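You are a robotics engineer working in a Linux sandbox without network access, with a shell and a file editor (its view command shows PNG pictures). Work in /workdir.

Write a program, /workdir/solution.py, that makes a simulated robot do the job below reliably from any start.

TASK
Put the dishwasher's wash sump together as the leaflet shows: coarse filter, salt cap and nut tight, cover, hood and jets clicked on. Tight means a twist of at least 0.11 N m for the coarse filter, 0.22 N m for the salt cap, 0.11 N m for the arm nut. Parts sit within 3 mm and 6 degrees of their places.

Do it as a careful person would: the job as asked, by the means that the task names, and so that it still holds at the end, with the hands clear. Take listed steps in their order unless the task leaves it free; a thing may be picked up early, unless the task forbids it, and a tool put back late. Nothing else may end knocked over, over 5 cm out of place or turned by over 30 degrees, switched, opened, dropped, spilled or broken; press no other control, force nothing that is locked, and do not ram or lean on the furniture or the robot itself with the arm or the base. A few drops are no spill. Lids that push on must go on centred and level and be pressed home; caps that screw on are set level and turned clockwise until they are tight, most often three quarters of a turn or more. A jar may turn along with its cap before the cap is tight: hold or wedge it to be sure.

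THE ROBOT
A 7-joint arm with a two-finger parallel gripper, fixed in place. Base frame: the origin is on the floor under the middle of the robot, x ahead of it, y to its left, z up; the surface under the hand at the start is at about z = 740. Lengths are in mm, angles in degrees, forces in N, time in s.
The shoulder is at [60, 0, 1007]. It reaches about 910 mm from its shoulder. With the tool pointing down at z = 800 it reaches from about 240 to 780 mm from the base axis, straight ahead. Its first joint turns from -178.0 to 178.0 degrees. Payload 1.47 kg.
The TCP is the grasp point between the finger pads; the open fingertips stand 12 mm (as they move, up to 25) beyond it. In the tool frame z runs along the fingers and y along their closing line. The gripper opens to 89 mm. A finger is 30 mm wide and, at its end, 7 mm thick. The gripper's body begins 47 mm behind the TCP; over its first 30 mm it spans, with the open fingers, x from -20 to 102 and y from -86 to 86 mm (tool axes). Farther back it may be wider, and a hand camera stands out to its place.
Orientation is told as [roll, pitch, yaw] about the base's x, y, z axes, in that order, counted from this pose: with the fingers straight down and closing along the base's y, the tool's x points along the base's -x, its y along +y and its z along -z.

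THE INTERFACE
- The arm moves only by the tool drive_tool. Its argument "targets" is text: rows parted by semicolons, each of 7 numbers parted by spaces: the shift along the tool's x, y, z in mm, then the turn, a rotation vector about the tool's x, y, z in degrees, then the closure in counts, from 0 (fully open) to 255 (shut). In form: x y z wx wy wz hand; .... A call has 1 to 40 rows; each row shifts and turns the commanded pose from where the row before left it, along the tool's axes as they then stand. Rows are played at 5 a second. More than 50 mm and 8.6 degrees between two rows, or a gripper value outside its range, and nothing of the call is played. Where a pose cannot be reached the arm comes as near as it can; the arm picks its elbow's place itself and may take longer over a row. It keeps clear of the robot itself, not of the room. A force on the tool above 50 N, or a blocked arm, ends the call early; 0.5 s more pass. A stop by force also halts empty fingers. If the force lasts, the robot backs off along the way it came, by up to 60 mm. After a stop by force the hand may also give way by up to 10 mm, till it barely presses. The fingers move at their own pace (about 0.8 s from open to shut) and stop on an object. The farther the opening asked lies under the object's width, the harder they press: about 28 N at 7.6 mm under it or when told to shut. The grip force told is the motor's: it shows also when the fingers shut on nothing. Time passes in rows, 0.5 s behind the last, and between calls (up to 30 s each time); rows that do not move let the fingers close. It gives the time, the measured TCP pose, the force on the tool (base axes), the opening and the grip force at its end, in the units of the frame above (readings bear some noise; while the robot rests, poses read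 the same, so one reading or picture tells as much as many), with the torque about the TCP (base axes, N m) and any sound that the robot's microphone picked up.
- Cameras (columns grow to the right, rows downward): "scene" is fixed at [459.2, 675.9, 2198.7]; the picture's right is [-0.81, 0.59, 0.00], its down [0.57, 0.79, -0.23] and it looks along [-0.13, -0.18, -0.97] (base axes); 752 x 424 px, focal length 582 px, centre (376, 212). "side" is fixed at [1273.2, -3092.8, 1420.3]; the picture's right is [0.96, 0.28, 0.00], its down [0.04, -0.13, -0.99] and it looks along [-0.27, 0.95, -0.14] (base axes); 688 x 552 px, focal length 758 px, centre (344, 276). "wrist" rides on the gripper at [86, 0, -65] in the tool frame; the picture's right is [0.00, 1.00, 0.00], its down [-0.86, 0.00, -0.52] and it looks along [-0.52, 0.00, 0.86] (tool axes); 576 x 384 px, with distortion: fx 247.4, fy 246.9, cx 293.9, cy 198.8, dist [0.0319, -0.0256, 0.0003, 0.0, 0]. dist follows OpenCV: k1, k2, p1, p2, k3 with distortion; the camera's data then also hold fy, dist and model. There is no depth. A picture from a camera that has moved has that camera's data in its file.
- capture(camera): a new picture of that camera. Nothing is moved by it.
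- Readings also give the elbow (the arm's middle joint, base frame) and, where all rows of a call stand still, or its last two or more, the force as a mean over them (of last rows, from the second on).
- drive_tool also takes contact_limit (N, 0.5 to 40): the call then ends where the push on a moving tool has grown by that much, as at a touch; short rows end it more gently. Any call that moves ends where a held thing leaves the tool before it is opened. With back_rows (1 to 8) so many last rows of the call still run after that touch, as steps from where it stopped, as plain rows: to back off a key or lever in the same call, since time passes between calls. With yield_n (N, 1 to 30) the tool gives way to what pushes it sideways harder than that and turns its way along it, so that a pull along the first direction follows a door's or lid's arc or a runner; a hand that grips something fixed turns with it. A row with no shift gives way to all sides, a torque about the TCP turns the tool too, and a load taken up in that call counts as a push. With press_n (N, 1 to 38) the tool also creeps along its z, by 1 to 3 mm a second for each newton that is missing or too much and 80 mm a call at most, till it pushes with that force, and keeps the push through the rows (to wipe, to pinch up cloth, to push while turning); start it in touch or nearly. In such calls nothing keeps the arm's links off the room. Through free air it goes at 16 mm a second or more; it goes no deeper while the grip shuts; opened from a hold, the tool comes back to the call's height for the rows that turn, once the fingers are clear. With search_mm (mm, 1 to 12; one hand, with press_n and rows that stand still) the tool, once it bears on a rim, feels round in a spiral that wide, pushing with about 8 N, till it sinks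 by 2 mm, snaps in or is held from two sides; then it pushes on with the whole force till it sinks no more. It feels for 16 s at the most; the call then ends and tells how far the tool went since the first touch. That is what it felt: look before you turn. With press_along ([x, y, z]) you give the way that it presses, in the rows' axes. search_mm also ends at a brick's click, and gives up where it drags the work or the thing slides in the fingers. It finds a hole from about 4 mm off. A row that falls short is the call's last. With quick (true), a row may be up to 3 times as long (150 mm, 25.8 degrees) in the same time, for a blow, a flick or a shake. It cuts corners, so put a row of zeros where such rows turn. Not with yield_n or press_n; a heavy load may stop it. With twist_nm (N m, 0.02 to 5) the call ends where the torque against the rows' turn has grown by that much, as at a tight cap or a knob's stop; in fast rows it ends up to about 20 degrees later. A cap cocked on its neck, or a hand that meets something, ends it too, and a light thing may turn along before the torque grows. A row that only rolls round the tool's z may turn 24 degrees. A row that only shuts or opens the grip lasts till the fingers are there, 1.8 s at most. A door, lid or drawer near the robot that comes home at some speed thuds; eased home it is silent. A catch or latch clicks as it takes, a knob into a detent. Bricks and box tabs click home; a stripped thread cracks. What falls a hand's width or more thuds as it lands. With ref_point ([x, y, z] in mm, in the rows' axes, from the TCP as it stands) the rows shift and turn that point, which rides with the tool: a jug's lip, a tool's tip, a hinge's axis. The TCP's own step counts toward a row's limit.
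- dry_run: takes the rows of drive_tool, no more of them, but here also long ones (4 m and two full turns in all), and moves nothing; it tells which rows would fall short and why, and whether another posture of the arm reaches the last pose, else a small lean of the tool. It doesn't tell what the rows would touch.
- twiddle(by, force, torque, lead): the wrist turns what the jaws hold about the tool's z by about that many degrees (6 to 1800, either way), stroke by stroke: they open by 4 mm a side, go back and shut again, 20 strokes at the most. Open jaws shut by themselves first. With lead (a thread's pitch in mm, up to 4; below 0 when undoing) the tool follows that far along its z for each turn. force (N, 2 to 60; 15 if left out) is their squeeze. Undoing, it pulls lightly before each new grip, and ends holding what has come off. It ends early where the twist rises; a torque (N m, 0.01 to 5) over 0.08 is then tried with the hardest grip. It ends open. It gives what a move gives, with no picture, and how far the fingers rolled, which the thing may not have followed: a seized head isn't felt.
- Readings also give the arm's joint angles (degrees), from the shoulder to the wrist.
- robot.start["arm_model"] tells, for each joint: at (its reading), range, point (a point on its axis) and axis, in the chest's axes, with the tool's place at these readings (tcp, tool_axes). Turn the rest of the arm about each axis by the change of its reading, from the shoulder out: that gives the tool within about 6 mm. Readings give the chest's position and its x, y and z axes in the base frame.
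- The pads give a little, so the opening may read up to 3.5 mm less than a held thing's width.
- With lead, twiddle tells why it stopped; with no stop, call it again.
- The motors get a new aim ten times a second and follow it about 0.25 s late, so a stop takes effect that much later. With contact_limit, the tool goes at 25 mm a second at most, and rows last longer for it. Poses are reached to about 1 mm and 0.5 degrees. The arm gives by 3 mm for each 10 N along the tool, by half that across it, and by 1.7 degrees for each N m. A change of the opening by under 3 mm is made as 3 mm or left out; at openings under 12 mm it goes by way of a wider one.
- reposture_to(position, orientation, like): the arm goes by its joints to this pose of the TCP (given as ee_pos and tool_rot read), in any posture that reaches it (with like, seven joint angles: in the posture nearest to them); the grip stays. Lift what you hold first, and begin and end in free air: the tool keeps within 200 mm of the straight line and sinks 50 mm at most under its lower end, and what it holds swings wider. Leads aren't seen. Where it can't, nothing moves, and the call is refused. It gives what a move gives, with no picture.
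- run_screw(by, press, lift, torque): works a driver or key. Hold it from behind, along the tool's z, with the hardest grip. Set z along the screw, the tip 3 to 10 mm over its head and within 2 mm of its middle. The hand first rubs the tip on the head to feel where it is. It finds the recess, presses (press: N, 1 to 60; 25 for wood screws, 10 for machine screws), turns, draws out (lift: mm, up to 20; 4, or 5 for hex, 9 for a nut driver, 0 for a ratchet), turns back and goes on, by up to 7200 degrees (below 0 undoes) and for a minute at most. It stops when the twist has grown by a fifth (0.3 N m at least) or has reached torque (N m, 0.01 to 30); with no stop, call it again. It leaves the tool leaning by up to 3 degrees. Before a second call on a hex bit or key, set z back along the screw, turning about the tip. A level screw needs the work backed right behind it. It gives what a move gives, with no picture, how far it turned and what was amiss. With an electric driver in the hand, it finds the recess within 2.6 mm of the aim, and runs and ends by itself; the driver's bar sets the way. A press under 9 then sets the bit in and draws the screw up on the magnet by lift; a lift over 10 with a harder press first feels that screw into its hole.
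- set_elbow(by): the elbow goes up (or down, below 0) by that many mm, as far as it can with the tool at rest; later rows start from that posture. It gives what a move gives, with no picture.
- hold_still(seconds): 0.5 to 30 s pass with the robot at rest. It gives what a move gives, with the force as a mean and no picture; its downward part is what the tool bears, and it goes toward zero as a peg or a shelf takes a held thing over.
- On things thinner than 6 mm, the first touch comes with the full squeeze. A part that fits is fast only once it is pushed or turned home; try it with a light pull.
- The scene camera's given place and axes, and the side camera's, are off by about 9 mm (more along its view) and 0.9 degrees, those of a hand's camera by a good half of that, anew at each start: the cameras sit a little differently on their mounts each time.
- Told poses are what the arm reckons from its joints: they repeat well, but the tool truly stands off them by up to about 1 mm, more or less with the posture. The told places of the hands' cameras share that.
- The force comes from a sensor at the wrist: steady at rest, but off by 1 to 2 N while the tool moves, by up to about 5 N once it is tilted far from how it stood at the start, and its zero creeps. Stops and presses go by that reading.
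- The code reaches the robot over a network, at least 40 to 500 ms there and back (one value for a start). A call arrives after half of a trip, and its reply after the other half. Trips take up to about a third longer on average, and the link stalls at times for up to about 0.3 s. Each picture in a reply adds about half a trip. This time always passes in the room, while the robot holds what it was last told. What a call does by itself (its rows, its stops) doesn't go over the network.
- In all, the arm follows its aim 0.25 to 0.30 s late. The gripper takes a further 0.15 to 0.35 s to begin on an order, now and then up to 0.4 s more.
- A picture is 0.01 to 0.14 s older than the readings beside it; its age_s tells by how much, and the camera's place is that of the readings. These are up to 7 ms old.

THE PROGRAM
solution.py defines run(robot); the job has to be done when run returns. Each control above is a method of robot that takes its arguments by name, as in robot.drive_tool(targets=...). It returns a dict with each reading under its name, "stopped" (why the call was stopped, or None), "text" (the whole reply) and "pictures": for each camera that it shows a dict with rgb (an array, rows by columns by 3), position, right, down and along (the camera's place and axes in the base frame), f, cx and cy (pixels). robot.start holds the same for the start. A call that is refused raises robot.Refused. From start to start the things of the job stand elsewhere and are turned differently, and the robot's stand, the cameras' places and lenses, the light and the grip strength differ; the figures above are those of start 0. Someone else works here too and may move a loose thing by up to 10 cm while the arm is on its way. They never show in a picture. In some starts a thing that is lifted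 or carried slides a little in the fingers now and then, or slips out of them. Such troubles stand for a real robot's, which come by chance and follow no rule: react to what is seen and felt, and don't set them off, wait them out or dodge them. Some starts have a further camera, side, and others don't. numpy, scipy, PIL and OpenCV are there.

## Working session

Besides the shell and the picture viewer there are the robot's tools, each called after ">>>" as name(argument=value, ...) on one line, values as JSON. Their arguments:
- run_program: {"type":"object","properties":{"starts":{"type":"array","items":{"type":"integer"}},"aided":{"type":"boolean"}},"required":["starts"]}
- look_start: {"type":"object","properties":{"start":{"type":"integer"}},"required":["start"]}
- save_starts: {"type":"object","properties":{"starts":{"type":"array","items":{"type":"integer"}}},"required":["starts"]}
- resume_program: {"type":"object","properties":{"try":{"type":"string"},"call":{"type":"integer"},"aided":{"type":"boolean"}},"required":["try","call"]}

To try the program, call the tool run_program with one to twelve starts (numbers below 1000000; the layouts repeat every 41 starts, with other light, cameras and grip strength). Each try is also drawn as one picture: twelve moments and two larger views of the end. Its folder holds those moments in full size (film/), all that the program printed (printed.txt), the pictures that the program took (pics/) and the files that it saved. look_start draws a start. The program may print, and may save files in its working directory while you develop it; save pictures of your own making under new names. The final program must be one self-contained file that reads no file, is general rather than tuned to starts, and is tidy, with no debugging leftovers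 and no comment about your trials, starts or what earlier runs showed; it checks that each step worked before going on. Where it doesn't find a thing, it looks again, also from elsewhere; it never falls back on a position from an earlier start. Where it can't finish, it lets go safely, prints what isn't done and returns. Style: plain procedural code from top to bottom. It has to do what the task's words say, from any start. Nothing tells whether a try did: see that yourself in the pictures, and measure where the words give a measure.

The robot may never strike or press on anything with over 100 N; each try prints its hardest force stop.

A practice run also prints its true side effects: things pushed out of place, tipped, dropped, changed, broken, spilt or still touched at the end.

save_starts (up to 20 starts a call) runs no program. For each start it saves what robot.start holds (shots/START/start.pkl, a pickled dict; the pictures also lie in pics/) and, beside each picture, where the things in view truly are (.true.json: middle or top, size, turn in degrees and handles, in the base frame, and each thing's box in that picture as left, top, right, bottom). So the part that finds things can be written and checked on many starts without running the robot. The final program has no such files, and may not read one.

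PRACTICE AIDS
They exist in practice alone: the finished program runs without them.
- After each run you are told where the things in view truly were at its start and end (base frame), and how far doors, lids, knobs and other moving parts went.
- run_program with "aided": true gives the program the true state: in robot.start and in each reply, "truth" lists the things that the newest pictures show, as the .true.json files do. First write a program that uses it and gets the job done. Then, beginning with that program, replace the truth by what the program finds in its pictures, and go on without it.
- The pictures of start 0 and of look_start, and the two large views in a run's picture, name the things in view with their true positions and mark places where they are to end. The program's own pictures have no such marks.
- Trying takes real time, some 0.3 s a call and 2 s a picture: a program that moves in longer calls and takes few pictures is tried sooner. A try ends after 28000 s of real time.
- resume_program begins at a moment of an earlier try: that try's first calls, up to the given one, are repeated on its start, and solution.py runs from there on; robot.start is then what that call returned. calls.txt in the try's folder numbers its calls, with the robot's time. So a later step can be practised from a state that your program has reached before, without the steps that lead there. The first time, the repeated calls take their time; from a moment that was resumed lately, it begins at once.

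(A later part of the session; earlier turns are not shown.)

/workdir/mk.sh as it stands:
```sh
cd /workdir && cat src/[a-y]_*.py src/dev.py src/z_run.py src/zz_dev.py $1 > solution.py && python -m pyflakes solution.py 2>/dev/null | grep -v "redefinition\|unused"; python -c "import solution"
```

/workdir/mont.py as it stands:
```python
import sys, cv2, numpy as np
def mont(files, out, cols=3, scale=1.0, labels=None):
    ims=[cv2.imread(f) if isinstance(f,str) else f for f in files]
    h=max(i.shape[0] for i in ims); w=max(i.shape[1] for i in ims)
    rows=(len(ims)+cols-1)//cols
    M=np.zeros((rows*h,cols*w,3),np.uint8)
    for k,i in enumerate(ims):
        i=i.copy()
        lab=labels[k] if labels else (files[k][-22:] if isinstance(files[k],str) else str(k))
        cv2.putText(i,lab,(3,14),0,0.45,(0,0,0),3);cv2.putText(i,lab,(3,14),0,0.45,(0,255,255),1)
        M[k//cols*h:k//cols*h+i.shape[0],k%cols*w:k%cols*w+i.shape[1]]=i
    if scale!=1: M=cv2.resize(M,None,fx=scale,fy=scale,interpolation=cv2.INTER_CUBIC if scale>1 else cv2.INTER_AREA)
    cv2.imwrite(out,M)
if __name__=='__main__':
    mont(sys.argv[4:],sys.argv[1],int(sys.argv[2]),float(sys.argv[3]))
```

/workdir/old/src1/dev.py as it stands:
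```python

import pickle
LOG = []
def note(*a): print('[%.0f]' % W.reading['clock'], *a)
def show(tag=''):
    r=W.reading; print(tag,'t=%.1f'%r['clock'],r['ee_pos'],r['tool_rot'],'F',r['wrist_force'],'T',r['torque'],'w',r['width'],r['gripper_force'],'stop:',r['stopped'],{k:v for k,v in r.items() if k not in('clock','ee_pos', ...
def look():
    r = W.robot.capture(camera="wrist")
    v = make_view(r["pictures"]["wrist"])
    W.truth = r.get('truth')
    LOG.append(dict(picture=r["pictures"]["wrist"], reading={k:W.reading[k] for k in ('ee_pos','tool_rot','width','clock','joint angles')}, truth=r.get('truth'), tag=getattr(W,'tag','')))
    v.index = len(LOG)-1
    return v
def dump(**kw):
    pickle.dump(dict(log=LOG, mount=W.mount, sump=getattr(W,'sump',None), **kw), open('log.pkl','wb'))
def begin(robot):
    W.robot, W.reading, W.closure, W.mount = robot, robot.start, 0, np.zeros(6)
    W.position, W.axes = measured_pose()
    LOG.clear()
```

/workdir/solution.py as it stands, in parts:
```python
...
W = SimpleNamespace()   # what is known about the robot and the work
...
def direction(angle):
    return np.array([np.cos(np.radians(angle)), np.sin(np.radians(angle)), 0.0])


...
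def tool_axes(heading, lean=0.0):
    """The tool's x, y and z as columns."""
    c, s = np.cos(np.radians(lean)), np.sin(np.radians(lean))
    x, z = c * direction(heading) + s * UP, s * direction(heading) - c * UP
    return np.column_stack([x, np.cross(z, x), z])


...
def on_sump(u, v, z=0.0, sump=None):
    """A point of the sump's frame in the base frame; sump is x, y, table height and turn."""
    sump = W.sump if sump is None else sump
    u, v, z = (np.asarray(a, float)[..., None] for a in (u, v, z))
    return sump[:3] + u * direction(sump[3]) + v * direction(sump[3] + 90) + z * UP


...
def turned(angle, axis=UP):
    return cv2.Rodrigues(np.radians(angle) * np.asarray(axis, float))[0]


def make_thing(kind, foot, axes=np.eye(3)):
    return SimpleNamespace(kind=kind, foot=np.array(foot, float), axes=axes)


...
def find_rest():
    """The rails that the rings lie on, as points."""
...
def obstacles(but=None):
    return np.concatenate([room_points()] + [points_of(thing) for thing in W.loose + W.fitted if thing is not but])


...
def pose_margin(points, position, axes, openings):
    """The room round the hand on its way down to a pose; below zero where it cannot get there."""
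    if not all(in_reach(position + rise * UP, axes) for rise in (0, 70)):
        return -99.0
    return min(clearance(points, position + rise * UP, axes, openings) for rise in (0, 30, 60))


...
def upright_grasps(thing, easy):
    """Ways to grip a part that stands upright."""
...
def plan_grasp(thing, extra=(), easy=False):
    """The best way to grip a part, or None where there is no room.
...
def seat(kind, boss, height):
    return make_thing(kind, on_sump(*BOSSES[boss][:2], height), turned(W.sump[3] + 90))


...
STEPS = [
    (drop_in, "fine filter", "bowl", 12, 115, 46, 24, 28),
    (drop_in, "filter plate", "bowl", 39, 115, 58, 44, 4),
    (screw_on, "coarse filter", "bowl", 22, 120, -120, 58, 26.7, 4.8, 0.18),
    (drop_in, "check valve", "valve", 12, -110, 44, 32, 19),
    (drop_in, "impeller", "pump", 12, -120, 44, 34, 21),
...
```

View /tmp/s1.png

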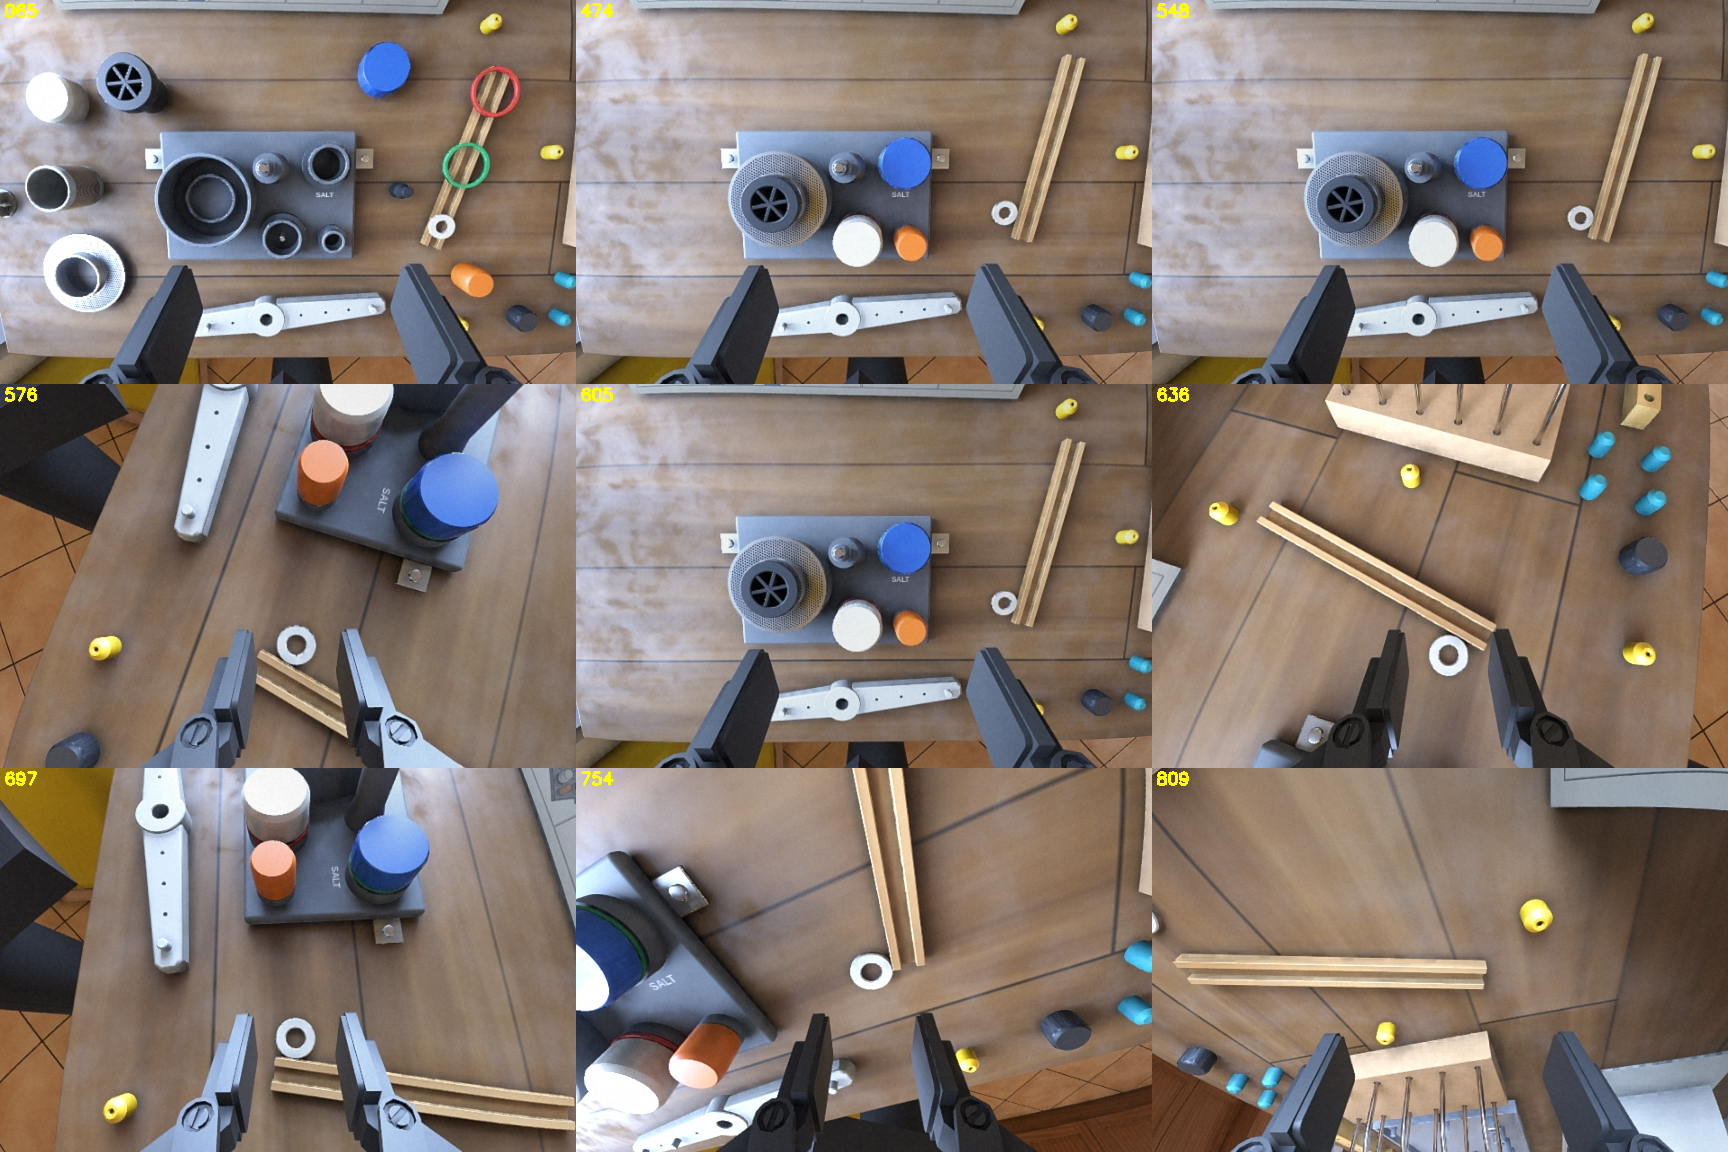

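View /tmp/s2.png

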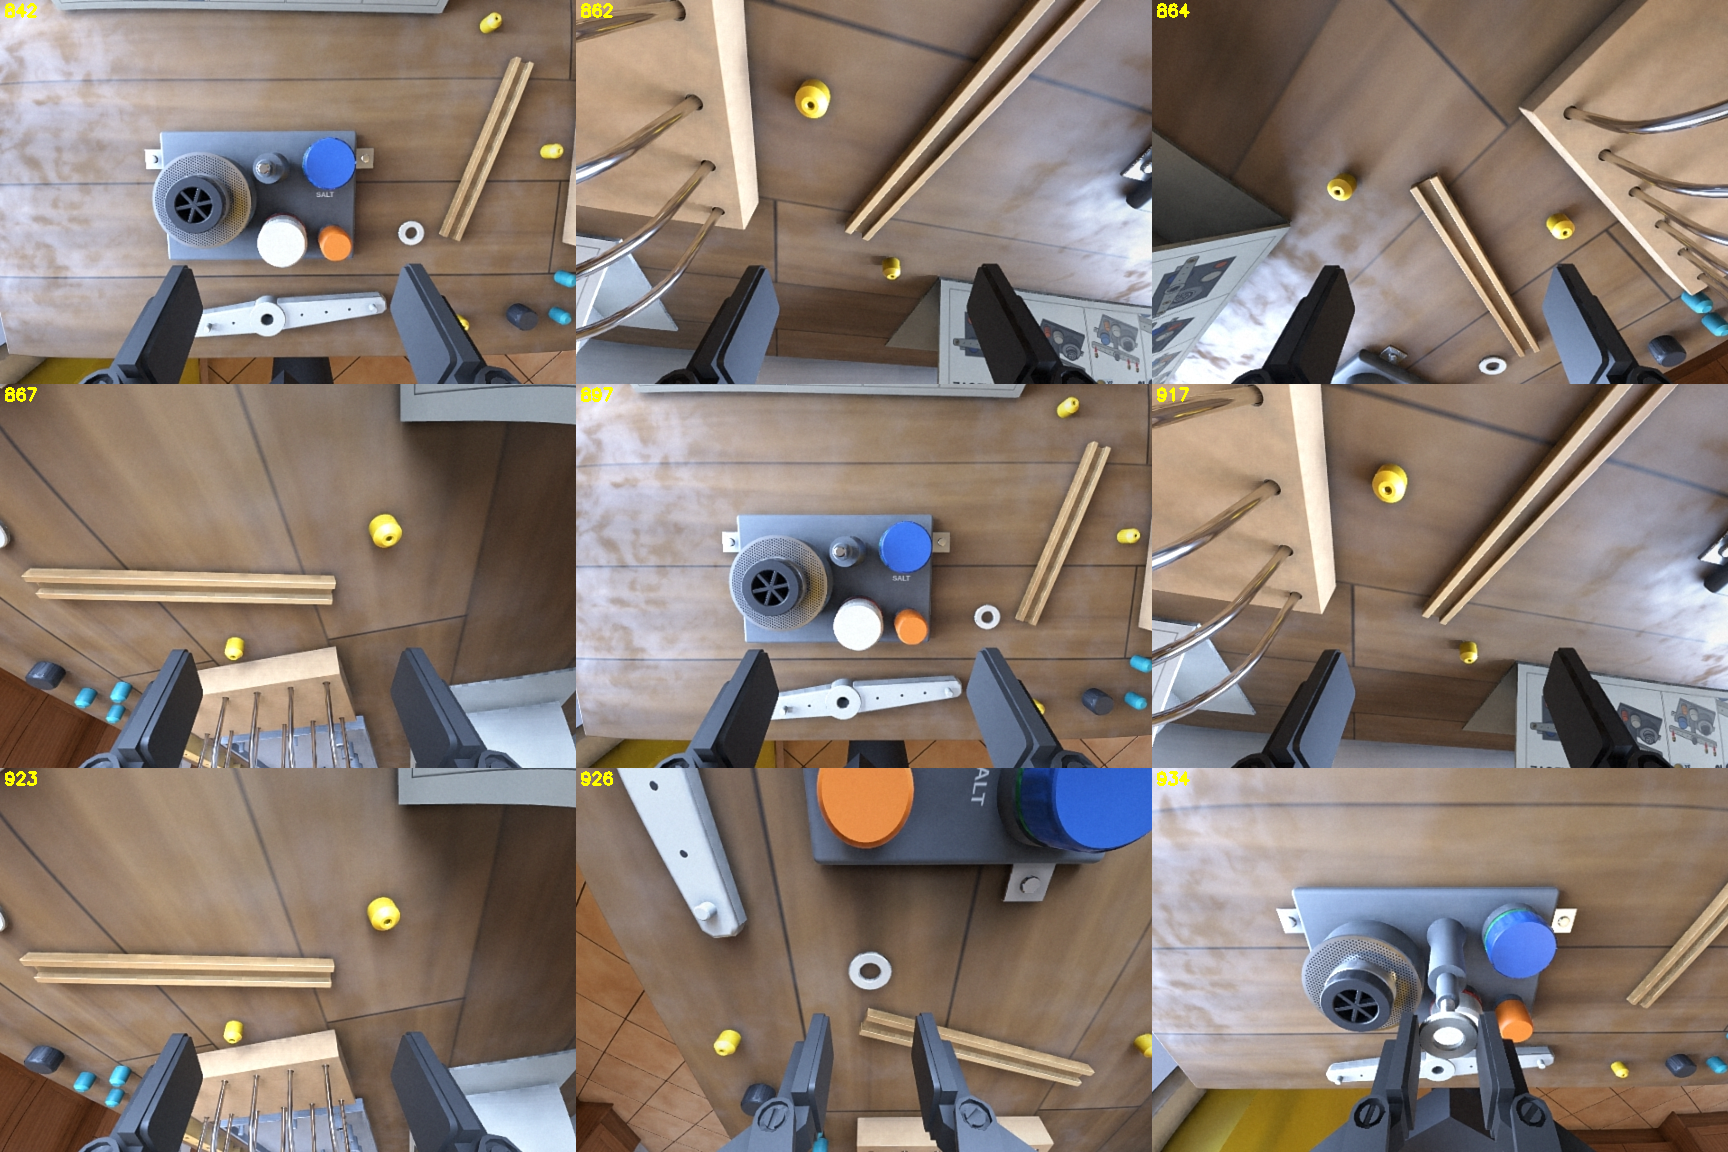

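```bash
cd /workdir; cat > y1.py <<'E'
import numpy as np, solution as S
from solution import *
vars(W).update(reading={"width":60,"joint angles":[0]*7},mount=np.zeros(6),held=None,loose=[],fitted=[],tumbled=set(),blocked=[],leaflet=(190,20,0))
W.sump=np.array([348.8,433.2,740,45.])
W.position=on_sump(37.8,-75.4,90); W.axes=tool_axes(W.sump[3]-100)
W.loose=[make_thing("pump seal",[618,330,749]),make_thing("salt seal",[542,291,749]),make_thing("bearing ring",[475,257,749])]
W.rest=find_rest()
ring=W.loose[2]; W.loose=[ring,make_thing("spray arm",[248,324,740],turned(-38)),make_thing("arm nut",[470,94,740]),make_thing("spray jet",[409,143,740]),make_thing("spray jet",[626,229,740])]
for st in STEPS[:10]: W.fitted.append(seat(*st[1:4]))
for dy in (0,1,2,3,-1,-2,-3):
  ring.foot=np.array([475,257,749.])+dy*direction(117)
  g=plan_grasp(ring); print(dy,g.heading,g.lean,g.cost,g.ready)
ring.foot=np.array([475,257,749.])
points=obstacles(but=ring)
for g in upright_grasps(ring,False):
    room=pose_margin(points,g.position,tool_axes(g.heading,g.lean),(g.width,g.gap))
    if room>-1: print(round(g.heading),g.lean,round(room,2),round(min(room,9)+2*min(room,2)-g.cost,2))
E
python y1.py
```

```text
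0 31.76898502492353 0 0.8565696812857256 True
1 31.885935935349703 0 0.8565696812857256 True
2 32.002846047473625 0 0.8565696812857256 True
3 32.11971440964638 0 0.8565696812857256 True
-1 31.651994269868162 0 0.8565696812857256 True
-2 31.534964625835563 0 0.8565696812857256 True
-3 31.41789705041109 0 0.8565696812857256 True
12 0 -0.74 -2.9
22 0 2.16 5.39
32 0 2.35 5.49
42 0 -0.6 -2.74
-98 10 -0.79 -9.11
-68 10 -0.87 -9.14
-58 10 -0.86 -9.17
-28 10 -0.82 -9.32
2 10 -0.42 -8.37
12 10 1.14 -3.78
22 10 2.65 -0.62
32 10 2.77 -0.59
42 10 1.21 -3.82
52 10 -0.27 -8.33
82 10 -0.79 -10.15
112 10 -0.89 -10.68
122 10 -0.84 -10.64
152 10 -0.76 -10.63
-98 -10 -0.79 -9.1
-68 -10 -0.89 -9.18
-58 -10 -0.84 -9.14
-28 -10 -0.76 -9.13
12 -10 1.31 -3.25
22 -10 2.67 -0.61
32 -10 2.75 -0.61
42 -10 1.36 -3.36
82 -10 -0.79 -10.15
112 -10 -0.87 -10.64
122 -10 -0.86 -10.67
152 -10 -0.82 -10.82
182 -10 -0.42 -9.87
-98 20 -0.38 -8.37
-88 20 -0.92 -9.91
-68 20 -0.31 -7.95
-58 20 -0.15 -7.55
-28 20 -0.13 -7.75
82 20 -0.2 -8.88
112 20 -0.21 -9.15
122 20 -0.24 -9.32
142 20 -0.98 -11.71
152 20 -0.35 -9.91
182 20 -0.26 -9.89
-98 -20 -0.2 -7.83
-68 -20 -0.21 -7.65
-58 -20 -0.24 -7.82
-38 -20 -0.98 -10.21
-28 -20 -0.35 -8.41
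2 -20 -0.26 -8.39
12 -20 1.37 -3.58
22 -20 2.74 -1.03
32 -20 2.85 -1.01
42 -20 1.43 -3.64
52 -20 -0.12 -8.38
82 -20 -0.38 -9.41
92 -20 -0.92 -11.12
-98 30 -0.28 -8.58
-88 30 -0.59 -9.42
-68 30 0.31 -6.6
-58 30 0.53 -6.03
-38 30 -0.86 -10.36
-28 30 0.22 -7.19
82 30 0.1 -8.46
92 30 -0.78 -11.2
112 30 0.44 -7.7
122 30 0.41 -7.87
142 30 -0.68 -11.3
152 30 -0.25 -10.1
162 30 -0.97 -12.35
-98 38 -0.28 -8.98
-88 38 -0.51 -9.56
-68 38 0.6 -6.12
-58 38 0.77 -5.68
-38 38 -0.84 -10.7
-28 38 0.31 -7.32
82 38 0.17 -8.68
92 38 -0.74 -11.48
112 38 0.65 -7.47
122 38 0.73 -7.33
142 38 -0.61 -11.51
152 38 -0.23 -10.45
162 38 -0.97 -12.76
-98 45 -0.28 -9.33
-88 45 -0.59 -10.15
-68 45 0.61 -6.44
-58 45 0.85 -5.81
-38 45 -0.97 -11.43
-28 45 0.23 -7.9
82 45 0.07 -9.32
92 45 -0.86 -12.17
112 45 0.67 -7.76
122 45 0.8 -7.47
142 45 -0.71 -12.14
152 45 -0.23 -10.8
```

```bash
cd /workdir; cp solution.py old/final_037.py; sh mk.sh; cat src/dev.py | head -80
```

```text
import pickle
LOG = []
np.set_printoptions(suppress=True, legacy='1.25')
NOTES=[]
def say(*a,end='\n'): NOTES.append(' '.join(map(str,a))+end)
def note(*a):
    say('[%.0f]' % W.reading['clock'], *a)
    if a[0] in ('FAILED',): print(NOTES[-1][:110].strip())
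def miss(thing):
    T=[t for t in getattr(W,'truth',None) or [] if t['name'].replace('pump imp','imp')==thing.kind]
    if not T: return ''
    t=min(T,key=lambda t:np.linalg.norm(t['centre']-middle(thing)))
    c=middle(thing)+(3*UP if thing.kind=='spray arm' else 0)
    return 'TRUE%s t%s'%((np.array(t['centre'])-c).round(1),t['tilt'])+(' y%.0f'%wrap(t['yaw']+180-W.sump[3]) if thing.kind=='spray arm' else '')
def look():
    r = W.robot.capture(camera="wrist")
    v = make_view(r["pictures"]["wrist"])
    W.truth = r.get('truth')
    p=dict(r["pictures"]["wrist"]); p['rgb']=cv2.imencode('.png',p['rgb'])[1]
    import sys, copy
    LOG.append(dict(picture=p, reading={k:W.reading[k] for k in ('ee_pos','tool_rot','width','clock','joint angles')}, truth=r.get('truth'), tag=getattr(W,'tag','')+' '+sys._getframe(1).f_code.co_name,
        state=copy.deepcopy({k:[SimpleNamespace(kind=t.kind,foot=t.foot,axes=t.axes) for t in x] if k in ('loose','fitted') else x for k,x in vars(W).items() if k not in ('robot','reading','truth','first_views')})))
    v.index = len(LOG)-1
    return v
def dump(**kw):
    open('notes.txt','w').write(''.join(NOTES))
    pickle.dump(dict(log=LOG, mount=W.mount, sump=getattr(W,'sump',None), **kw), open('log.pkl','wb'))
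def begin(robot):
    W.robot, W.reading, W.closure, W.mount, W.tag = robot, robot.start, 0, np.zeros(6), ''
    W.position, W.axes = measured_pose()
    LOG.clear(); NOTES.clear()
```

>>> run_program(starts=[53,55,56,57,58,59,60,61])

```text
start 53: the program ran to its end; ended at 1209 s after 633 calls; force stops 0; side effects: none; picture: runs/038_start53/film.png
truly, at the start (base frame, mm): fine filter middle [209.0, 592.0, 763.0], turned 48.0 degrees; filter plate middle [129.0, 520.0, 749.0], turned -53.0 degrees; pump seal middle [618.0, 330.0, 751.0], turned -63.0 degrees; check valve middle [470.0, 323.0, 756.0], turned 40.0 degrees; salt seal middle [542.0, 291.0, 751.0], turned -63.0 degrees; bearing ring middle [475.0, 257.0, 751.0], turned -63.0 degrees; spray arm middle [248.0, 324.0, 752.0], turned -38.0 degrees; coarse filter middle [344.0, 603.0, 764.0], turned 80.0 degrees; pump cover middle [270.0, 667.0, 753.0], turned 73.0 degrees; valve hood middle [457.0, 184.0, 754.0], turned 129.0 degrees; salt cap middle [546.0, 434.0, 750.0], turned -120.0 degrees; arm nut middle [470.0, 94.0, 749.0], turned 71.0 degrees; spray jet middle [409.0, 143.0, 748.0], turned 101.0 degrees; spray jet middle [626.0, 229.0, 748.0], turned 84.0 degrees; spray jet middle [665.0, 387.0, 748.0], turned -128.0 degrees; ring rest middle [547.0, 293.0, 744.0], turned -63.0 degrees
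truly, at the end (base frame, mm): fine filter middle [310.0, 472.0, 775.0], turned 140.0 degrees; filter plate middle [310.0, 472.0, 788.0], turned -76.0 degrees; spray arm middle [385.0, 445.0, 840.0], turned -47.0 degrees; coarse filter middle [310.0, 472.0, 786.0], turned 87.0 degrees; pump cover middle [337.0, 383.0, 779.0], turned 31.0 degrees; valve hood middle [374.0, 340.0, 775.0], turned 170.0 degrees; salt cap middle [429.0, 407.0, 780.0], turned -100.0 degrees; arm nut middle [385.0, 445.0, 856.0], turned 160.0 degrees; spray jet middle [335.0, 498.0, 852.0], turned -56.0 degrees; spray jet middle [473.0, 352.0, 852.0], turned 86.0 degrees; spray jet middle [297.0, 538.0, 852.0], turned -87.0 degrees; ring rest middle [547.0, 294.0, 744.0], turned -63.0 degrees; sump leaflet middle [557.0, 651.0, 873.0], turned -46.0 degrees
The coarse filter is tight: 0.19 N m after 352 degrees.
Trying again: the salt seal does not lie on its seat.
The salt cap is tight: 0.45 N m after 724 degrees.
The arm nut is tight: 0.18 N m after 2154 degrees.
The sump is put together.

start 55: the program ran to its end; ended at 1390 s after 692 calls; force stops 0; side effects: none; picture: runs/038_start55/film.png
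truly, at the start (base frame, mm): fine filter middle [549.0, 290.0, 763.0], turned 94.0 degrees; filter plate middle [353.0, 270.0, 749.0], turned 89.0 degrees; pump impeller middle [581.0, 0.0, 757.0], turned -76.0 degrees; pump seal middle [537.0, -235.0, 751.0], turned -98.0 degrees; check valve middle [264.0, 46.0, 756.0], turned 141.0 degrees; salt seal middle [452.0, -224.0, 751.0], turned -98.0 degrees; bearing ring middle [378.0, -214.0, 751.0], turned -98.0 degrees; spray arm middle [324.0, -4.0, 752.0], turned 86.0 degrees; coarse filter middle [496.0, 181.0, 764.0], turned -75.0 degrees; pump cover middle [646.0, 302.0, 753.0], turned -24.0 degrees; valve hood middle [395.0, -152.0, 754.0], turned -39.0 degrees; salt cap middle [582.0, -93.0, 750.0], turned 178.0 degrees; arm nut middle [517.0, -312.0, 749.0], turned 17.0 degrees; spray jet middle [609.0, -311.0, 748.0], turned 17.0 degrees; spray jet middle [391.0, -304.0, 748.0], turned -126.0 degrees; spray jet middle [262.0, -141.0, 748.0], turned 3.0 degrees
truly, at the end (base frame, mm): fine filter middle [453.0, 65.0, 775.0], turned 167.0 degrees; filter plate middle [453.0, 65.0, 788.0], turned 51.0 degrees; pump impeller middle [409.0, -17.0, 769.0], turned -96.0 degrees; pump seal middle [408.0, -17.0, 764.0], turned -91.0 degrees; spray arm middle [487.0, -7.0, 840.0], turned -91.0 degrees; coarse filter middle [453.0, 64.0, 786.0], turned -80.0 degrees; pump cover middle [409.0, -17.0, 779.0], turned -47.0 degrees; valve hood middle [405.0, -74.0, 775.0], turned -4.0 degrees; salt cap middle [491.0, -66.0, 780.0], turned -113.0 degrees; arm nut middle [487.0, -7.0, 856.0], turned 64.0 degrees; spray jet middle [488.0, 65.0, 852.0], turned -54.0 degrees; spray jet middle [486.0, -135.0, 852.0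], turned -116.0 degrees; spray jet middle [488.0, 121.0, 852.0], turned 60.0 degrees; sump leaflet middle [744.0, -1.0, 873.0], turned -93.0 degrees; ring rest middle [458.0, -225.0, 744.0], turned -97.0 degrees
The coarse filter is tight: 0.19 N m after 353 degrees.
The salt cap is tight: 0.49 N m after 730 degrees.
The arm nut is tight: 0.18 N m after 2161 degrees.
Trying again: the fingers missed the spray jet.
The sump is put together.

start 56: the program ran to its end; ended at 1062 s after 688 calls; force stops 0; side effects: none; picture: runs/038_start56/film.png
truly, at the start (base frame, mm): fine filter middle [152.0, 628.0, 763.0], turned -130.0 degrees; filter plate middle [110.0, 475.0, 749.0], turned 110.0 degrees; pump seal middle [664.0, 313.0, 751.0], turned -27.0 degrees; check valve middle [542.0, 434.0, 756.0], turned 141.0 degrees; salt seal middle [625.0, 238.0, 751.0], turned -27.0 degrees; bearing ring middle [590.0, 171.0, 751.0], turned -27.0 degrees; spray arm middle [264.0, 298.0, 752.0], turned -45.0 degrees; coarse filter middle [315.0, 560.0, 764.0], turned -177.0 degrees; pump cover middle [216.0, 540.0, 753.0], turned 127.0 degrees; valve hood middle [476.0, 473.0, 754.0], turned 65.0 degrees; salt cap middle [574.0, 355.0, 750.0], turned -48.0 degrees; arm nut middle [421.0, 152.0, 749.0], turned -52.0 degrees; spray jet middle [521.0, 116.0, 748.0], turned -162.0 degrees; spray jet middle [459.0, 252.0, 748.0], turned 40.0 degrees; spray jet middle [524.0, 53.0, 748.0], turned -66.0 degrees; ring rest middle [627.0, 242.0, 744.0], turned -27.0 degrees
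truly, at the end (base frame, mm): fine filter middle [346.0, 436.0, 775.0], turned 68.0 degrees; filter plate middle [346.0, 437.0, 788.0], turned -173.0 degrees; pump seal middle [371.0, 348.0, 764.0], turned -3.0 degrees; spray arm middle [420.0, 410.0, 840.0], turned -43.0 degrees; coarse filter middle [346.0, 436.0, 786.0], turned -172.0 degrees; pump cover middle [372.0, 348.0, 779.0], turned 81.0 degrees; valve hood middle [409.0, 305.0, 775.0], turned -8.0 degrees; salt cap middle [465.0, 371.0, 780.0], turned -29.0 degrees; arm nut middle [420.0, 410.0, 856.0], turned 2.0 degrees; spray jet middle [367.0, 459.0, 852.0], turned 40.0 degrees; spray jet middle [514.0, 323.0, 852.0], turned 35.0 degrees; spray jet middle [326.0, 497.0, 852.0], turned -67.0 degrees; ring rest middle [626.0, 241.0, 744.0], turned -27.0 degrees; sump leaflet middle [579.0, 643.0, 873.0], turned -30.0 degrees
Trying again: the fingers met something at the filter plate.
The coarse filter is tight: 0.20 N m after 355 degrees.
The salt cap is tight: 0.45 N m after 730 degrees.
The arm nut is tight: 0.19 N m after 2168 degrees.
The sump is put together.

start 57: the program ran to its end; ended at 1065 s after 648 calls; force stops 0; side effects: none; picture: runs/038_start57/film.png
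truly, at the start (base frame, mm): fine filter middle [539.0, 277.0, 763.0], turned -167.0 degrees; filter plate middle [330.0, 285.0, 749.0], turned 75.0 degrees; pump impeller middle [430.0, 256.0, 757.0], turned -114.0 degrees; pump seal middle [585.0, -171.0, 751.0], turned -93.0 degrees; check valve middle [545.0, 72.0, 756.0], turned 108.0 degrees; salt seal middle [500.0, -167.0, 751.0], turned -93.0 degrees; bearing ring middle [425.0, -163.0, 751.0], turned -93.0 degrees; spray arm middle [313.0, 55.0, 752.0], turned -90.0 degrees; coarse filter middle [554.0, 164.0, 764.0], turned 54.0 degrees; pump cover middle [516.0, 354.0, 753.0], turned -112.0 degrees; valve hood middle [344.0, -215.0, 754.0], turned 52.0 degrees; salt cap middle [435.0, -245.0, 750.0], turned -17.0 degrees; arm nut middle [401.0, -104.0, 749.0], turned -164.0 degrees; spray jet middle [464.0, 184.0, 748.0], turned 127.0 degrees; spray jet middle [360.0, -59.0, 748.0], turned -49.0 degrees; sump leaflet middle [756.0, 78.0, 873.0], turned -81.0 degrees
truly, at the end (base frame, mm): fine filter middle [453.0, 114.0, 775.0], turned -80.0 degrees; filter plate middle [453.0, 113.0, 788.0], turned 44.0 degrees; pump impeller middle [409.0, 34.0, 769.0], turned -159.0 degrees; pump seal middle [409.0, 33.0, 764.0], turned -55.0 degrees; spray arm middle [487.0, 43.0, 840.0], turned -88.0 degrees; coarse filter middle [453.0, 114.0, 786.0], turned 63.0 degrees; pump cover middle [409.0, 33.0, 779.0], turned -154.0 degrees; valve hood middle [405.0, -24.0, 775.0], turned 108.0 degrees; salt cap middle [491.0, -16.0, 780.0], turned -116.0 degrees; arm nut middle [487.0, 43.0, 856.0], turned -125.0 degrees; spray jet middle [485.0, 115.0, 852.0], turned -123.0 degrees; spray jet middle [483.0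, 171.0, 852.0], turned -35.0 degrees; spray jet middle [491.0, -85.0, 852.0], turned -165.0 degrees; sump leaflet middle [756.0, 78.0, 873.0], turned -81.0 degrees; ring rest middle [506.0, -167.0, 744.0], turned -93.0 degrees
The coarse filter is tight: 0.19 N m after 351 degrees.
The salt cap is tight: 0.53 N m after 730 degrees.
The arm nut is tight: 0.19 N m after 2160 degrees.
The sump is put together.

start 58: the program ran to its end; ended at 1237 s after 635 calls; force stops 0; side effects: none; picture: runs/038_start58/film.png
truly, at the start (base frame, mm): fine filter middle [365.0, 656.0, 763.0], turned -170.0 degrees; filter plate middle [98.0, 586.0, 749.0], turned 28.0 degrees; pump impeller middle [236.0, 558.0, 757.0], turned 179.0 degrees; pump seal middle [639.0, 363.0, 751.0], turned -45.0 degrees; check valve middle [550.0, 528.0, 756.0], turned -139.0 degrees; salt seal middle [578.0, 303.0, 751.0], turned -45.0 degrees; bearing ring middle [525.0, 250.0, 751.0], turned -45.0 degrees; spray arm middle [250.0, 370.0, 752.0], turned -46.0 degrees; coarse filter middle [323.0, 786.0, 764.0], turned 8.0 degrees; pump cover middle [180.0, 659.0, 753.0], turned 69.0 degrees; valve hood middle [522.0, 351.0, 754.0], turned -147.0 degrees; salt cap middle [619.0, 241.0, 750.0], turned 146.0 degrees; arm nut middle [471.0, 319.0, 749.0], turned 6.0 degrees; spray jet middle [286.0, 424.0, 748.0], turned -7.0 degrees; spray jet middle [421.0, 278.0, 748.0], turned -178.0 degrees; spray jet middle [481.0, 211.0, 748.0], turned -55.0 degrees
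truly, at the end (base frame, mm): filter plate middle [345.0, 508.0, 788.0], turned -5.0 degrees; pump impeller middle [372.0, 418.0, 769.0], turned 141.0 degrees; pump seal middle [372.0, 418.0, 764.0], turned -170.0 degrees; salt seal middle [464.0, 443.0, 768.0], turned 27.0 degrees; spray arm middle [420.0, 481.0, 840.0], turned -41.0 degrees; coarse filter middle [346.0, 507.0, 786.0], turned 99.0 degrees; pump cover middle [372.0, 419.0, 779.0], turned 20.0 degrees; valve hood middle [409.0, 375.0, 775.0], turned -120.0 degrees; salt cap middle [465.0, 442.0, 780.0], turned 7.0 degrees; arm nut middle [420.0, 481.0, 856.0], turned 37.0 degrees; spray jet middle [324.0, 565.0, 852.0], turned -92.0 degrees; spray jet middle [366.0, 528.0, 852.0], turned 2.0 degrees; spray jet middle [517.0, 397.0, 852.0], turned 8.0 degrees; ring rest middle [582.0, 306.0, 744.0], turned -45.0 degrees; prong tip middle [542.0, 92.0, 749.0], turned -45.0 degrees
The coarse filter is tight: 0.19 N m after 352 degrees.
The salt cap is tight: 0.43 N m after 725 degrees.
The arm nut is tight: 0.19 N m after 2157 degrees.
The sump is put together.

start 59: the program ran to its end; ended at 1013 s after 644 calls; force stops 0; side effects: none; picture: runs/038_start59/film.png
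truly, at the start (base frame, mm): fine filter middle [313.0, 675.0, 763.0], turned -7.0 degrees; filter plate middle [248.0, 526.0, 749.0], turned 143.0 degrees; pump impeller middle [235.0, 703.0, 757.0], turned 153.0 degrees; pump seal middle [674.0, 327.0, 751.0], turned -45.0 degrees; check valve middle [686.0, 232.0, 756.0], turned 50.0 degrees; salt seal middle [614.0, 267.0, 751.0], turned -45.0 degrees; bearing ring middle [561.0, 214.0, 751.0], turned -45.0 degrees; spray arm middle [313.0, 311.0, 752.0], turned -43.0 degrees; coarse filter middle [394.0, 618.0, 764.0], turned -174.0 degrees; pump cover middle [161.0, 602.0, 753.0], turned -131.0 degrees; valve hood middle [526.0, 268.0, 754.0], turned 90.0 degrees; salt cap middle [471.0, 541.0, 750.0], turned 128.0 degrees; arm nut middle [598.0, 146.0, 749.0], turned 24.0 degrees; spray jet middle [537.0, 489.0, 748.0], turned 119.0 degrees; spray jet middle [519.0, 167.0, 748.0], turned 68.0 degrees; spray jet middle [368.0, 352.0, 748.0], turned -26.0 degrees
truly, at the end (base frame, mm): fine filter middle [381.0, 472.0, 775.0], turned 78.0 degrees; filter plate middle [382.0, 472.0, 788.0], turned 133.0 degrees; pump seal middle [407.0, 383.0, 764.0], turned -54.0 degrees; salt seal middle [499.0, 406.0, 768.0], turned -20.0 degrees; spray arm middle [456.0, 445.0, 840.0], turned -48.0 degrees; coarse filter middle [381.0, 472.0, 786.0], turned -164.0 degrees; pump cover middle [407.0, 383.0, 779.0], turned -171.0 degrees; valve hood middle [445.0, 340.0, 775.0], turned 124.0 degrees; salt cap middle [500.0, 407.0, 780.0], turned 76.0 degrees; arm nut middle [455.0, 445.0, 856.0], turned 70.0 degrees; spray jet middle [408.0, 499.0, 852.0], turned -49.0 degrees; spray jet middle [370.0, 540.0, 852.0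], turned 80.0 degrees; spray jet middle [541.0, 350.0, 852.0], turned 57.0 degrees; ring rest middle [617.0, 270.0, 744.0], turned -44.0 degrees
The coarse filter is tight: 0.19 N m after 352 degrees.
The salt cap is tight: 0.34 N m after 724 degrees.
The arm nut is tight: 0.19 N m after 2153 degrees.
Trying again: the fingers missed the spray jet.
The sump is put together.

start 60: the program ran to its end; ended at 1002 s after 597 calls; force stops 0; side effects: none; picture: runs/038_start60/film.png
truly, at the start (base frame, mm): fine filter middle [216.0, 695.0, 763.0], turned -76.0 degrees; filter plate middle [42.0, 517.0, 749.0], turned 179.0 degrees; pump seal middle [553.0, 362.0, 751.0], turned -49.0 degrees; check valve middle [359.0, 269.0, 756.0], turned -12.0 degrees; salt seal middle [489.0, 306.0, 751.0], turned -49.0 degrees; bearing ring middle [433.0, 256.0, 751.0], turned -49.0 degrees; spray arm middle [182.0, 331.0, 752.0], turned -45.0 degrees; coarse filter middle [130.0, 632.0, 764.0], turned 48.0 degrees; pump cover middle [394.0, 502.0, 753.0], turned 103.0 degrees; valve hood middle [347.0, 190.0, 754.0], turned 128.0 degrees; salt cap middle [395.0, 319.0, 750.0], turned -65.0 degrees; arm nut middle [395.0, 150.0, 749.0], turned 107.0 degrees; spray jet middle [199.0, 248.0, 748.0], turned 128.0 degrees; spray jet middle [378.0, 67.0, 748.0], turned 44.0 degrees; spray jet middle [433.0, 108.0, 748.0], turned -56.0 degrees; plate hoop middle [550.0, 98.0, 798.0], turned 45.0 degrees
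truly, at the end (base frame, mm): fine filter middle [239.0, 472.0, 775.0], turned 39.0 degrees; filter plate middle [240.0, 473.0, 788.0], turned 157.0 degrees; pump seal middle [266.0, 383.0, 764.0], turned -56.0 degrees; spray arm middle [314.0, 445.0, 840.0], turned -44.0 degrees; coarse filter middle [240.0, 472.0, 786.0], turned 48.0 degrees; pump cover middle [266.0, 383.0, 779.0], turned 86.0 degrees; valve hood middle [303.0, 340.0, 775.0], turned 169.0 degrees; salt cap middle [359.0, 407.0, 780.0], turned -37.0 degrees; arm nut middle [314.0, 445.0, 856.0], turned -171.0 degrees; spray jet middle [222.0, 534.0, 852.0], turned 133.0 degrees; spray jet middle [262.0, 495.0, 852.0], turned -102.0 degrees; spray jet middle [407.0, 357.0, 852.0], turned -55.0 degrees; ring rest middle [492.0, 308.0, 744.0], turned -48.0 degrees; sump leaflet middle [479.0, 665.0, 873.0], turned -43.0 degrees
The coarse filter is tight: 0.19 N m after 351 degrees.
The salt cap is tight: 0.35 N m after 725 degrees.
The arm nut is tight: 0.19 N m after 2153 degrees.
The sump is put together.

start 61: the program ran to its end; ended at 1105 s after 624 calls; force stops 0; side effects: none; picture: runs/038_start61/film.png
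truly, at the start (base frame, mm): fine filter middle [562.0, 258.0, 763.0], turned -170.0 degrees; filter plate middle [315.0, 222.0, 749.0], turned -74.0 degrees; pump impeller middle [534.0, 183.0, 757.0], turned 137.0 degrees; pump seal middle [508.0, -329.0, 751.0], turned -98.0 degrees; check valve middle [388.0, -201.0, 756.0], turned -139.0 degrees; salt seal middle [424.0, -316.0, 751.0], turned -98.0 degrees; bearing ring middle [350.0, -306.0, 751.0], turned -98.0 degrees; spray arm middle [292.0, -6.0, 752.0], turned -91.0 degrees; coarse filter middle [541.0, 112.0, 764.0], turned -85.0 degrees; pump cover middle [433.0, 141.0, 753.0], turned -179.0 degrees; valve hood middle [576.0, -74.0, 754.0], turned 175.0 degrees; salt cap middle [475.0, -198.0, 750.0], turned -78.0 degrees; arm nut middle [328.0, -223.0, 749.0], turned -19.0 degrees; spray jet middle [343.0, -156.0, 748.0], turned 97.0 degrees; spray jet middle [346.0, 52.0, 748.0], turned 179.0 degrees; spray jet middle [284.0, -303.0, 748.0], turned 123.0 degrees
truly, at the end (base frame, mm): fine filter middle [453.0, 14.0, 775.0], turned -63.0 degrees; filter plate middle [454.0, 14.0, 788.0], turned -110.0 degrees; pump seal middle [409.0, -67.0, 764.0], turned -48.0 degrees; spray arm middle [487.0, -57.0, 840.0], turned -88.0 degrees; coarse filter middle [453.0, 14.0, 786.0], turned -79.0 degrees; pump cover middle [409.0, -67.0, 779.0], turned 96.0 degrees; valve hood middle [405.0, -124.0, 775.0], turned -173.0 degrees; salt cap middle [491.0, -116.0, 780.0], turned -32.0 degrees; arm nut middle [487.0, -57.0, 856.0], turned 41.0 degrees; spray jet middle [490.0, -185.0, 852.0], turned 126.0 degrees; spray jet middle [484.0, 71.0, 852.0], turned 61.0 degrees; spray jet middle [485.0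, 15.0, 852.0], turned -24.0 degrees; sump leaflet middle [736.0, -79.0, 873.0], turned -97.0 degrees; ring rest middle [429.0, -317.0, 744.0], turned -98.0 degrees
The coarse filter is tight: 0.18 N m after 351 degrees.
The salt cap is tight: 0.35 N m after 736 degrees.
The arm nut is tight: 0.19 N m after 2167 degrees.
The sump is put together.
```

```bash
cd /workdir; head -30 runs/038_start53/notes.txt | cut -c1-200; grep -n "bearing ring" runs/038_start53/notes.txt | cut -c1-200; cat off.py
```

```text
[6] sump score (0.7409624, array([342., 432., 740.,  46.]))
[66] sump [348.34 433.97 740.    45.23] mount [ 0.08 -0.41 -0.21 -1.98 -5.67 -2.08] agreement 0.6833333333333333
[96] leaflet (205.0, 8.0, -1.0) [('impeller', [-7.0, 313.0, 0.0], 0.38)] 16
[96] pick fine filter [ 14. 211.   0.] tilt 0 heading 21 lean 0 cost 0 width 47
[129] sight fine filter 0.72 
[147] in hand 0.60 -> 0.60 False [0. 0. 0.] tilt 0 47.6  
[157] inserted to 11.8 of 12 [-0.2 -0.2  0.3]
[160] SITS fine filter score 0.74 against 0.62 
[160] pick filter plate [-93. 216.   0.] tilt 0 heading 137 lean 0 cost 0 width 55
[163] sight filter plate 0.63 
[177] in hand 0.50 -> 0.50 False [0. 0. 0.] tilt 0 56.0  
[186] inserted to 39.3 of 39 [ 0.  -0.9  0.7]
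[189] SITS filter plate score 0.66 against 0.53 
[189] pick coarse filter [116. 122.   0.] tilt 0 heading 120 lean 0 cost 0 width 54
[192] sight coarse filter 0.69 
[205] in hand 0.30 -> 0.57 True [-1.  -0.  -0.5] tilt 0 53.6  
[217] inserted to 26.4 of 26.7 [ 0.1 -0.6 -0.1]
|240 F3,3 T0.04 [237] STOP stopped in row 16: the torque grew by the amount asked; the commanded  54.0 [309.6, 472.3, 823.6] [0.0, 0.0, 0.4]
|346 F0,0 T-0.15 0.15 0.16 0.17 0.19 [252] SITS coarse filter score 0.69 against 0.52 
[252] pick check valve [   7. -164.    0.] tilt 0 heading 93 lean 0 cost 0 width 12
[258] sight check valve 0.59 
[277] in hand 0.30 -> 0.30 False [0. 0. 0.] tilt 0 11.6  
[288] inserted to 11.8 of 12 [ 0.  -0.7  0.2]
[291] SITS check valve score 0.39 against 0.25 
[291] pick impeller [ -7. 313.   0.] tilt 0 heading -91 lean 0 cost 0 width 14
[291] NARROW WAY 6.64149572420807 False False
[300] sight impeller 0.38 
[316] in hand 0.48 -> 0.48 False [0. 0. 0.] tilt 0 13.6  
[325] inserted to 30.3 of 12 [-0.3 -0.7  0.1]
[329] STOP stopped in row 3: it sank and bears again, or is held from two sides;  13.6 [336.3, 383.0, 800.9] [-0.6, -0.4, 0.4]
87:[782] pick bearing ring [ -36. -214.    9.] tilt 0 heading -13 lean 0 cost 0 width 29
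88:[785] sight bearing ring 0.79 
91:[819] SITS bearing ring score 0.48 against 0.27 
import glob,pickle,json,sys,time
exec(''.join(open(f).read() for f in sorted(glob.glob('/workdir/src/[a-y]_*.py'))))
exec(open('/workdir/src/dev.py').read())
from mont import mont
def load(d):
    D=pickle.load(open(d+'/log.pkl','rb')); W.mount=D['mount'];W.sump=D['sump']
    return [SimpleNamespace(e=e,tag=e['tag'],state=e.get('state'),truth=e['truth'],clock=e['reading']['clock'],index=i) for i,e in enumerate(D['log'])]
def full(x):
    e=x.e; W.reading=e['reading']; p=dict(e['picture']); p['rgb']=cv2.imdecode(p['rgb'],1); v=make_view(p)
    v.tag,v.state,v.truth,v.clock,v.index=x.tag,x.state,x.truth,x.clock,x.index
    return add_tints(v,x.state.get('table') if 'look_down' not in x.tag else None)
def restore(x):
    import copy
    for k,y in copy.deepcopy(x.state).items():
        if k not in ('mount','sump'): setattr(W,k,y)
    W.reading=x.e['reading']; W.truth=x.truth
def back(v,px,z):
    axes,place=camera(v); K=np.array([[v.focal[0],0,v.centre[0]],[0,v.focal[1],v.centre[1]],[0,0,1]])
    n=cv2.undistortPoints(np.array([[px]],float),K,v.dist)[0,0]; d=np.r_[n,1]@axes
    return place+d*(W.sump[2]+z-place[2])/d[2]
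def overlay(v,things,centre=None,k=3.2,half=50,dots=True):
    c=project(v,middle(things[0]) if centre is None else centre); x0,y0=int(c[0])-half,int(c[1])-half
    I=cv2.warpAffine(v.rgb[...,::-1],np.array([[k,0,-k*x0],[0,k,-k*y0]],float),(int(2*half*k),)*2,flags=cv2.INTER_CUBIC); I=(255*(I/255)**0.7).astype(np.uint8)
    for t in things if dots else []:
        for q in project(v,outline(t,v)[0]): cv2.circle(I,tuple(np.round((q-[x0,y0])*k*16).astype(int)),12,(0,0,255) if 'pump seal' not in t.kind else (255,255,0),-1,cv2.LINE_AA,4)
    return I
```

```bash
cd /workdir; for s in 53 55 56 57 58 59 60 61; do echo == $s; grep -n "grasp\|missing\|likely\|FAIL" runs/038_start$s/notes.txt | cut -c1-130 | awk '!/lean 0 /' | head -30; done
```

```text
== 53
72:[604] missing ['salt seal'] set()
73:[604]   likely [ 44. -56.  44.] 0.032 
74:[604]   likely [-96. 228.  14.] 0.031 
75:[604]   likely [-100.  192.    8.] 0.027 
== 55
120:[1249] missing ['spray jet'] set()
== 56
15:[216] missing ['filter plate'] set()
== 57
== 58
== 59
111:[872] missing ['spray jet'] set()
== 60
== 61
```

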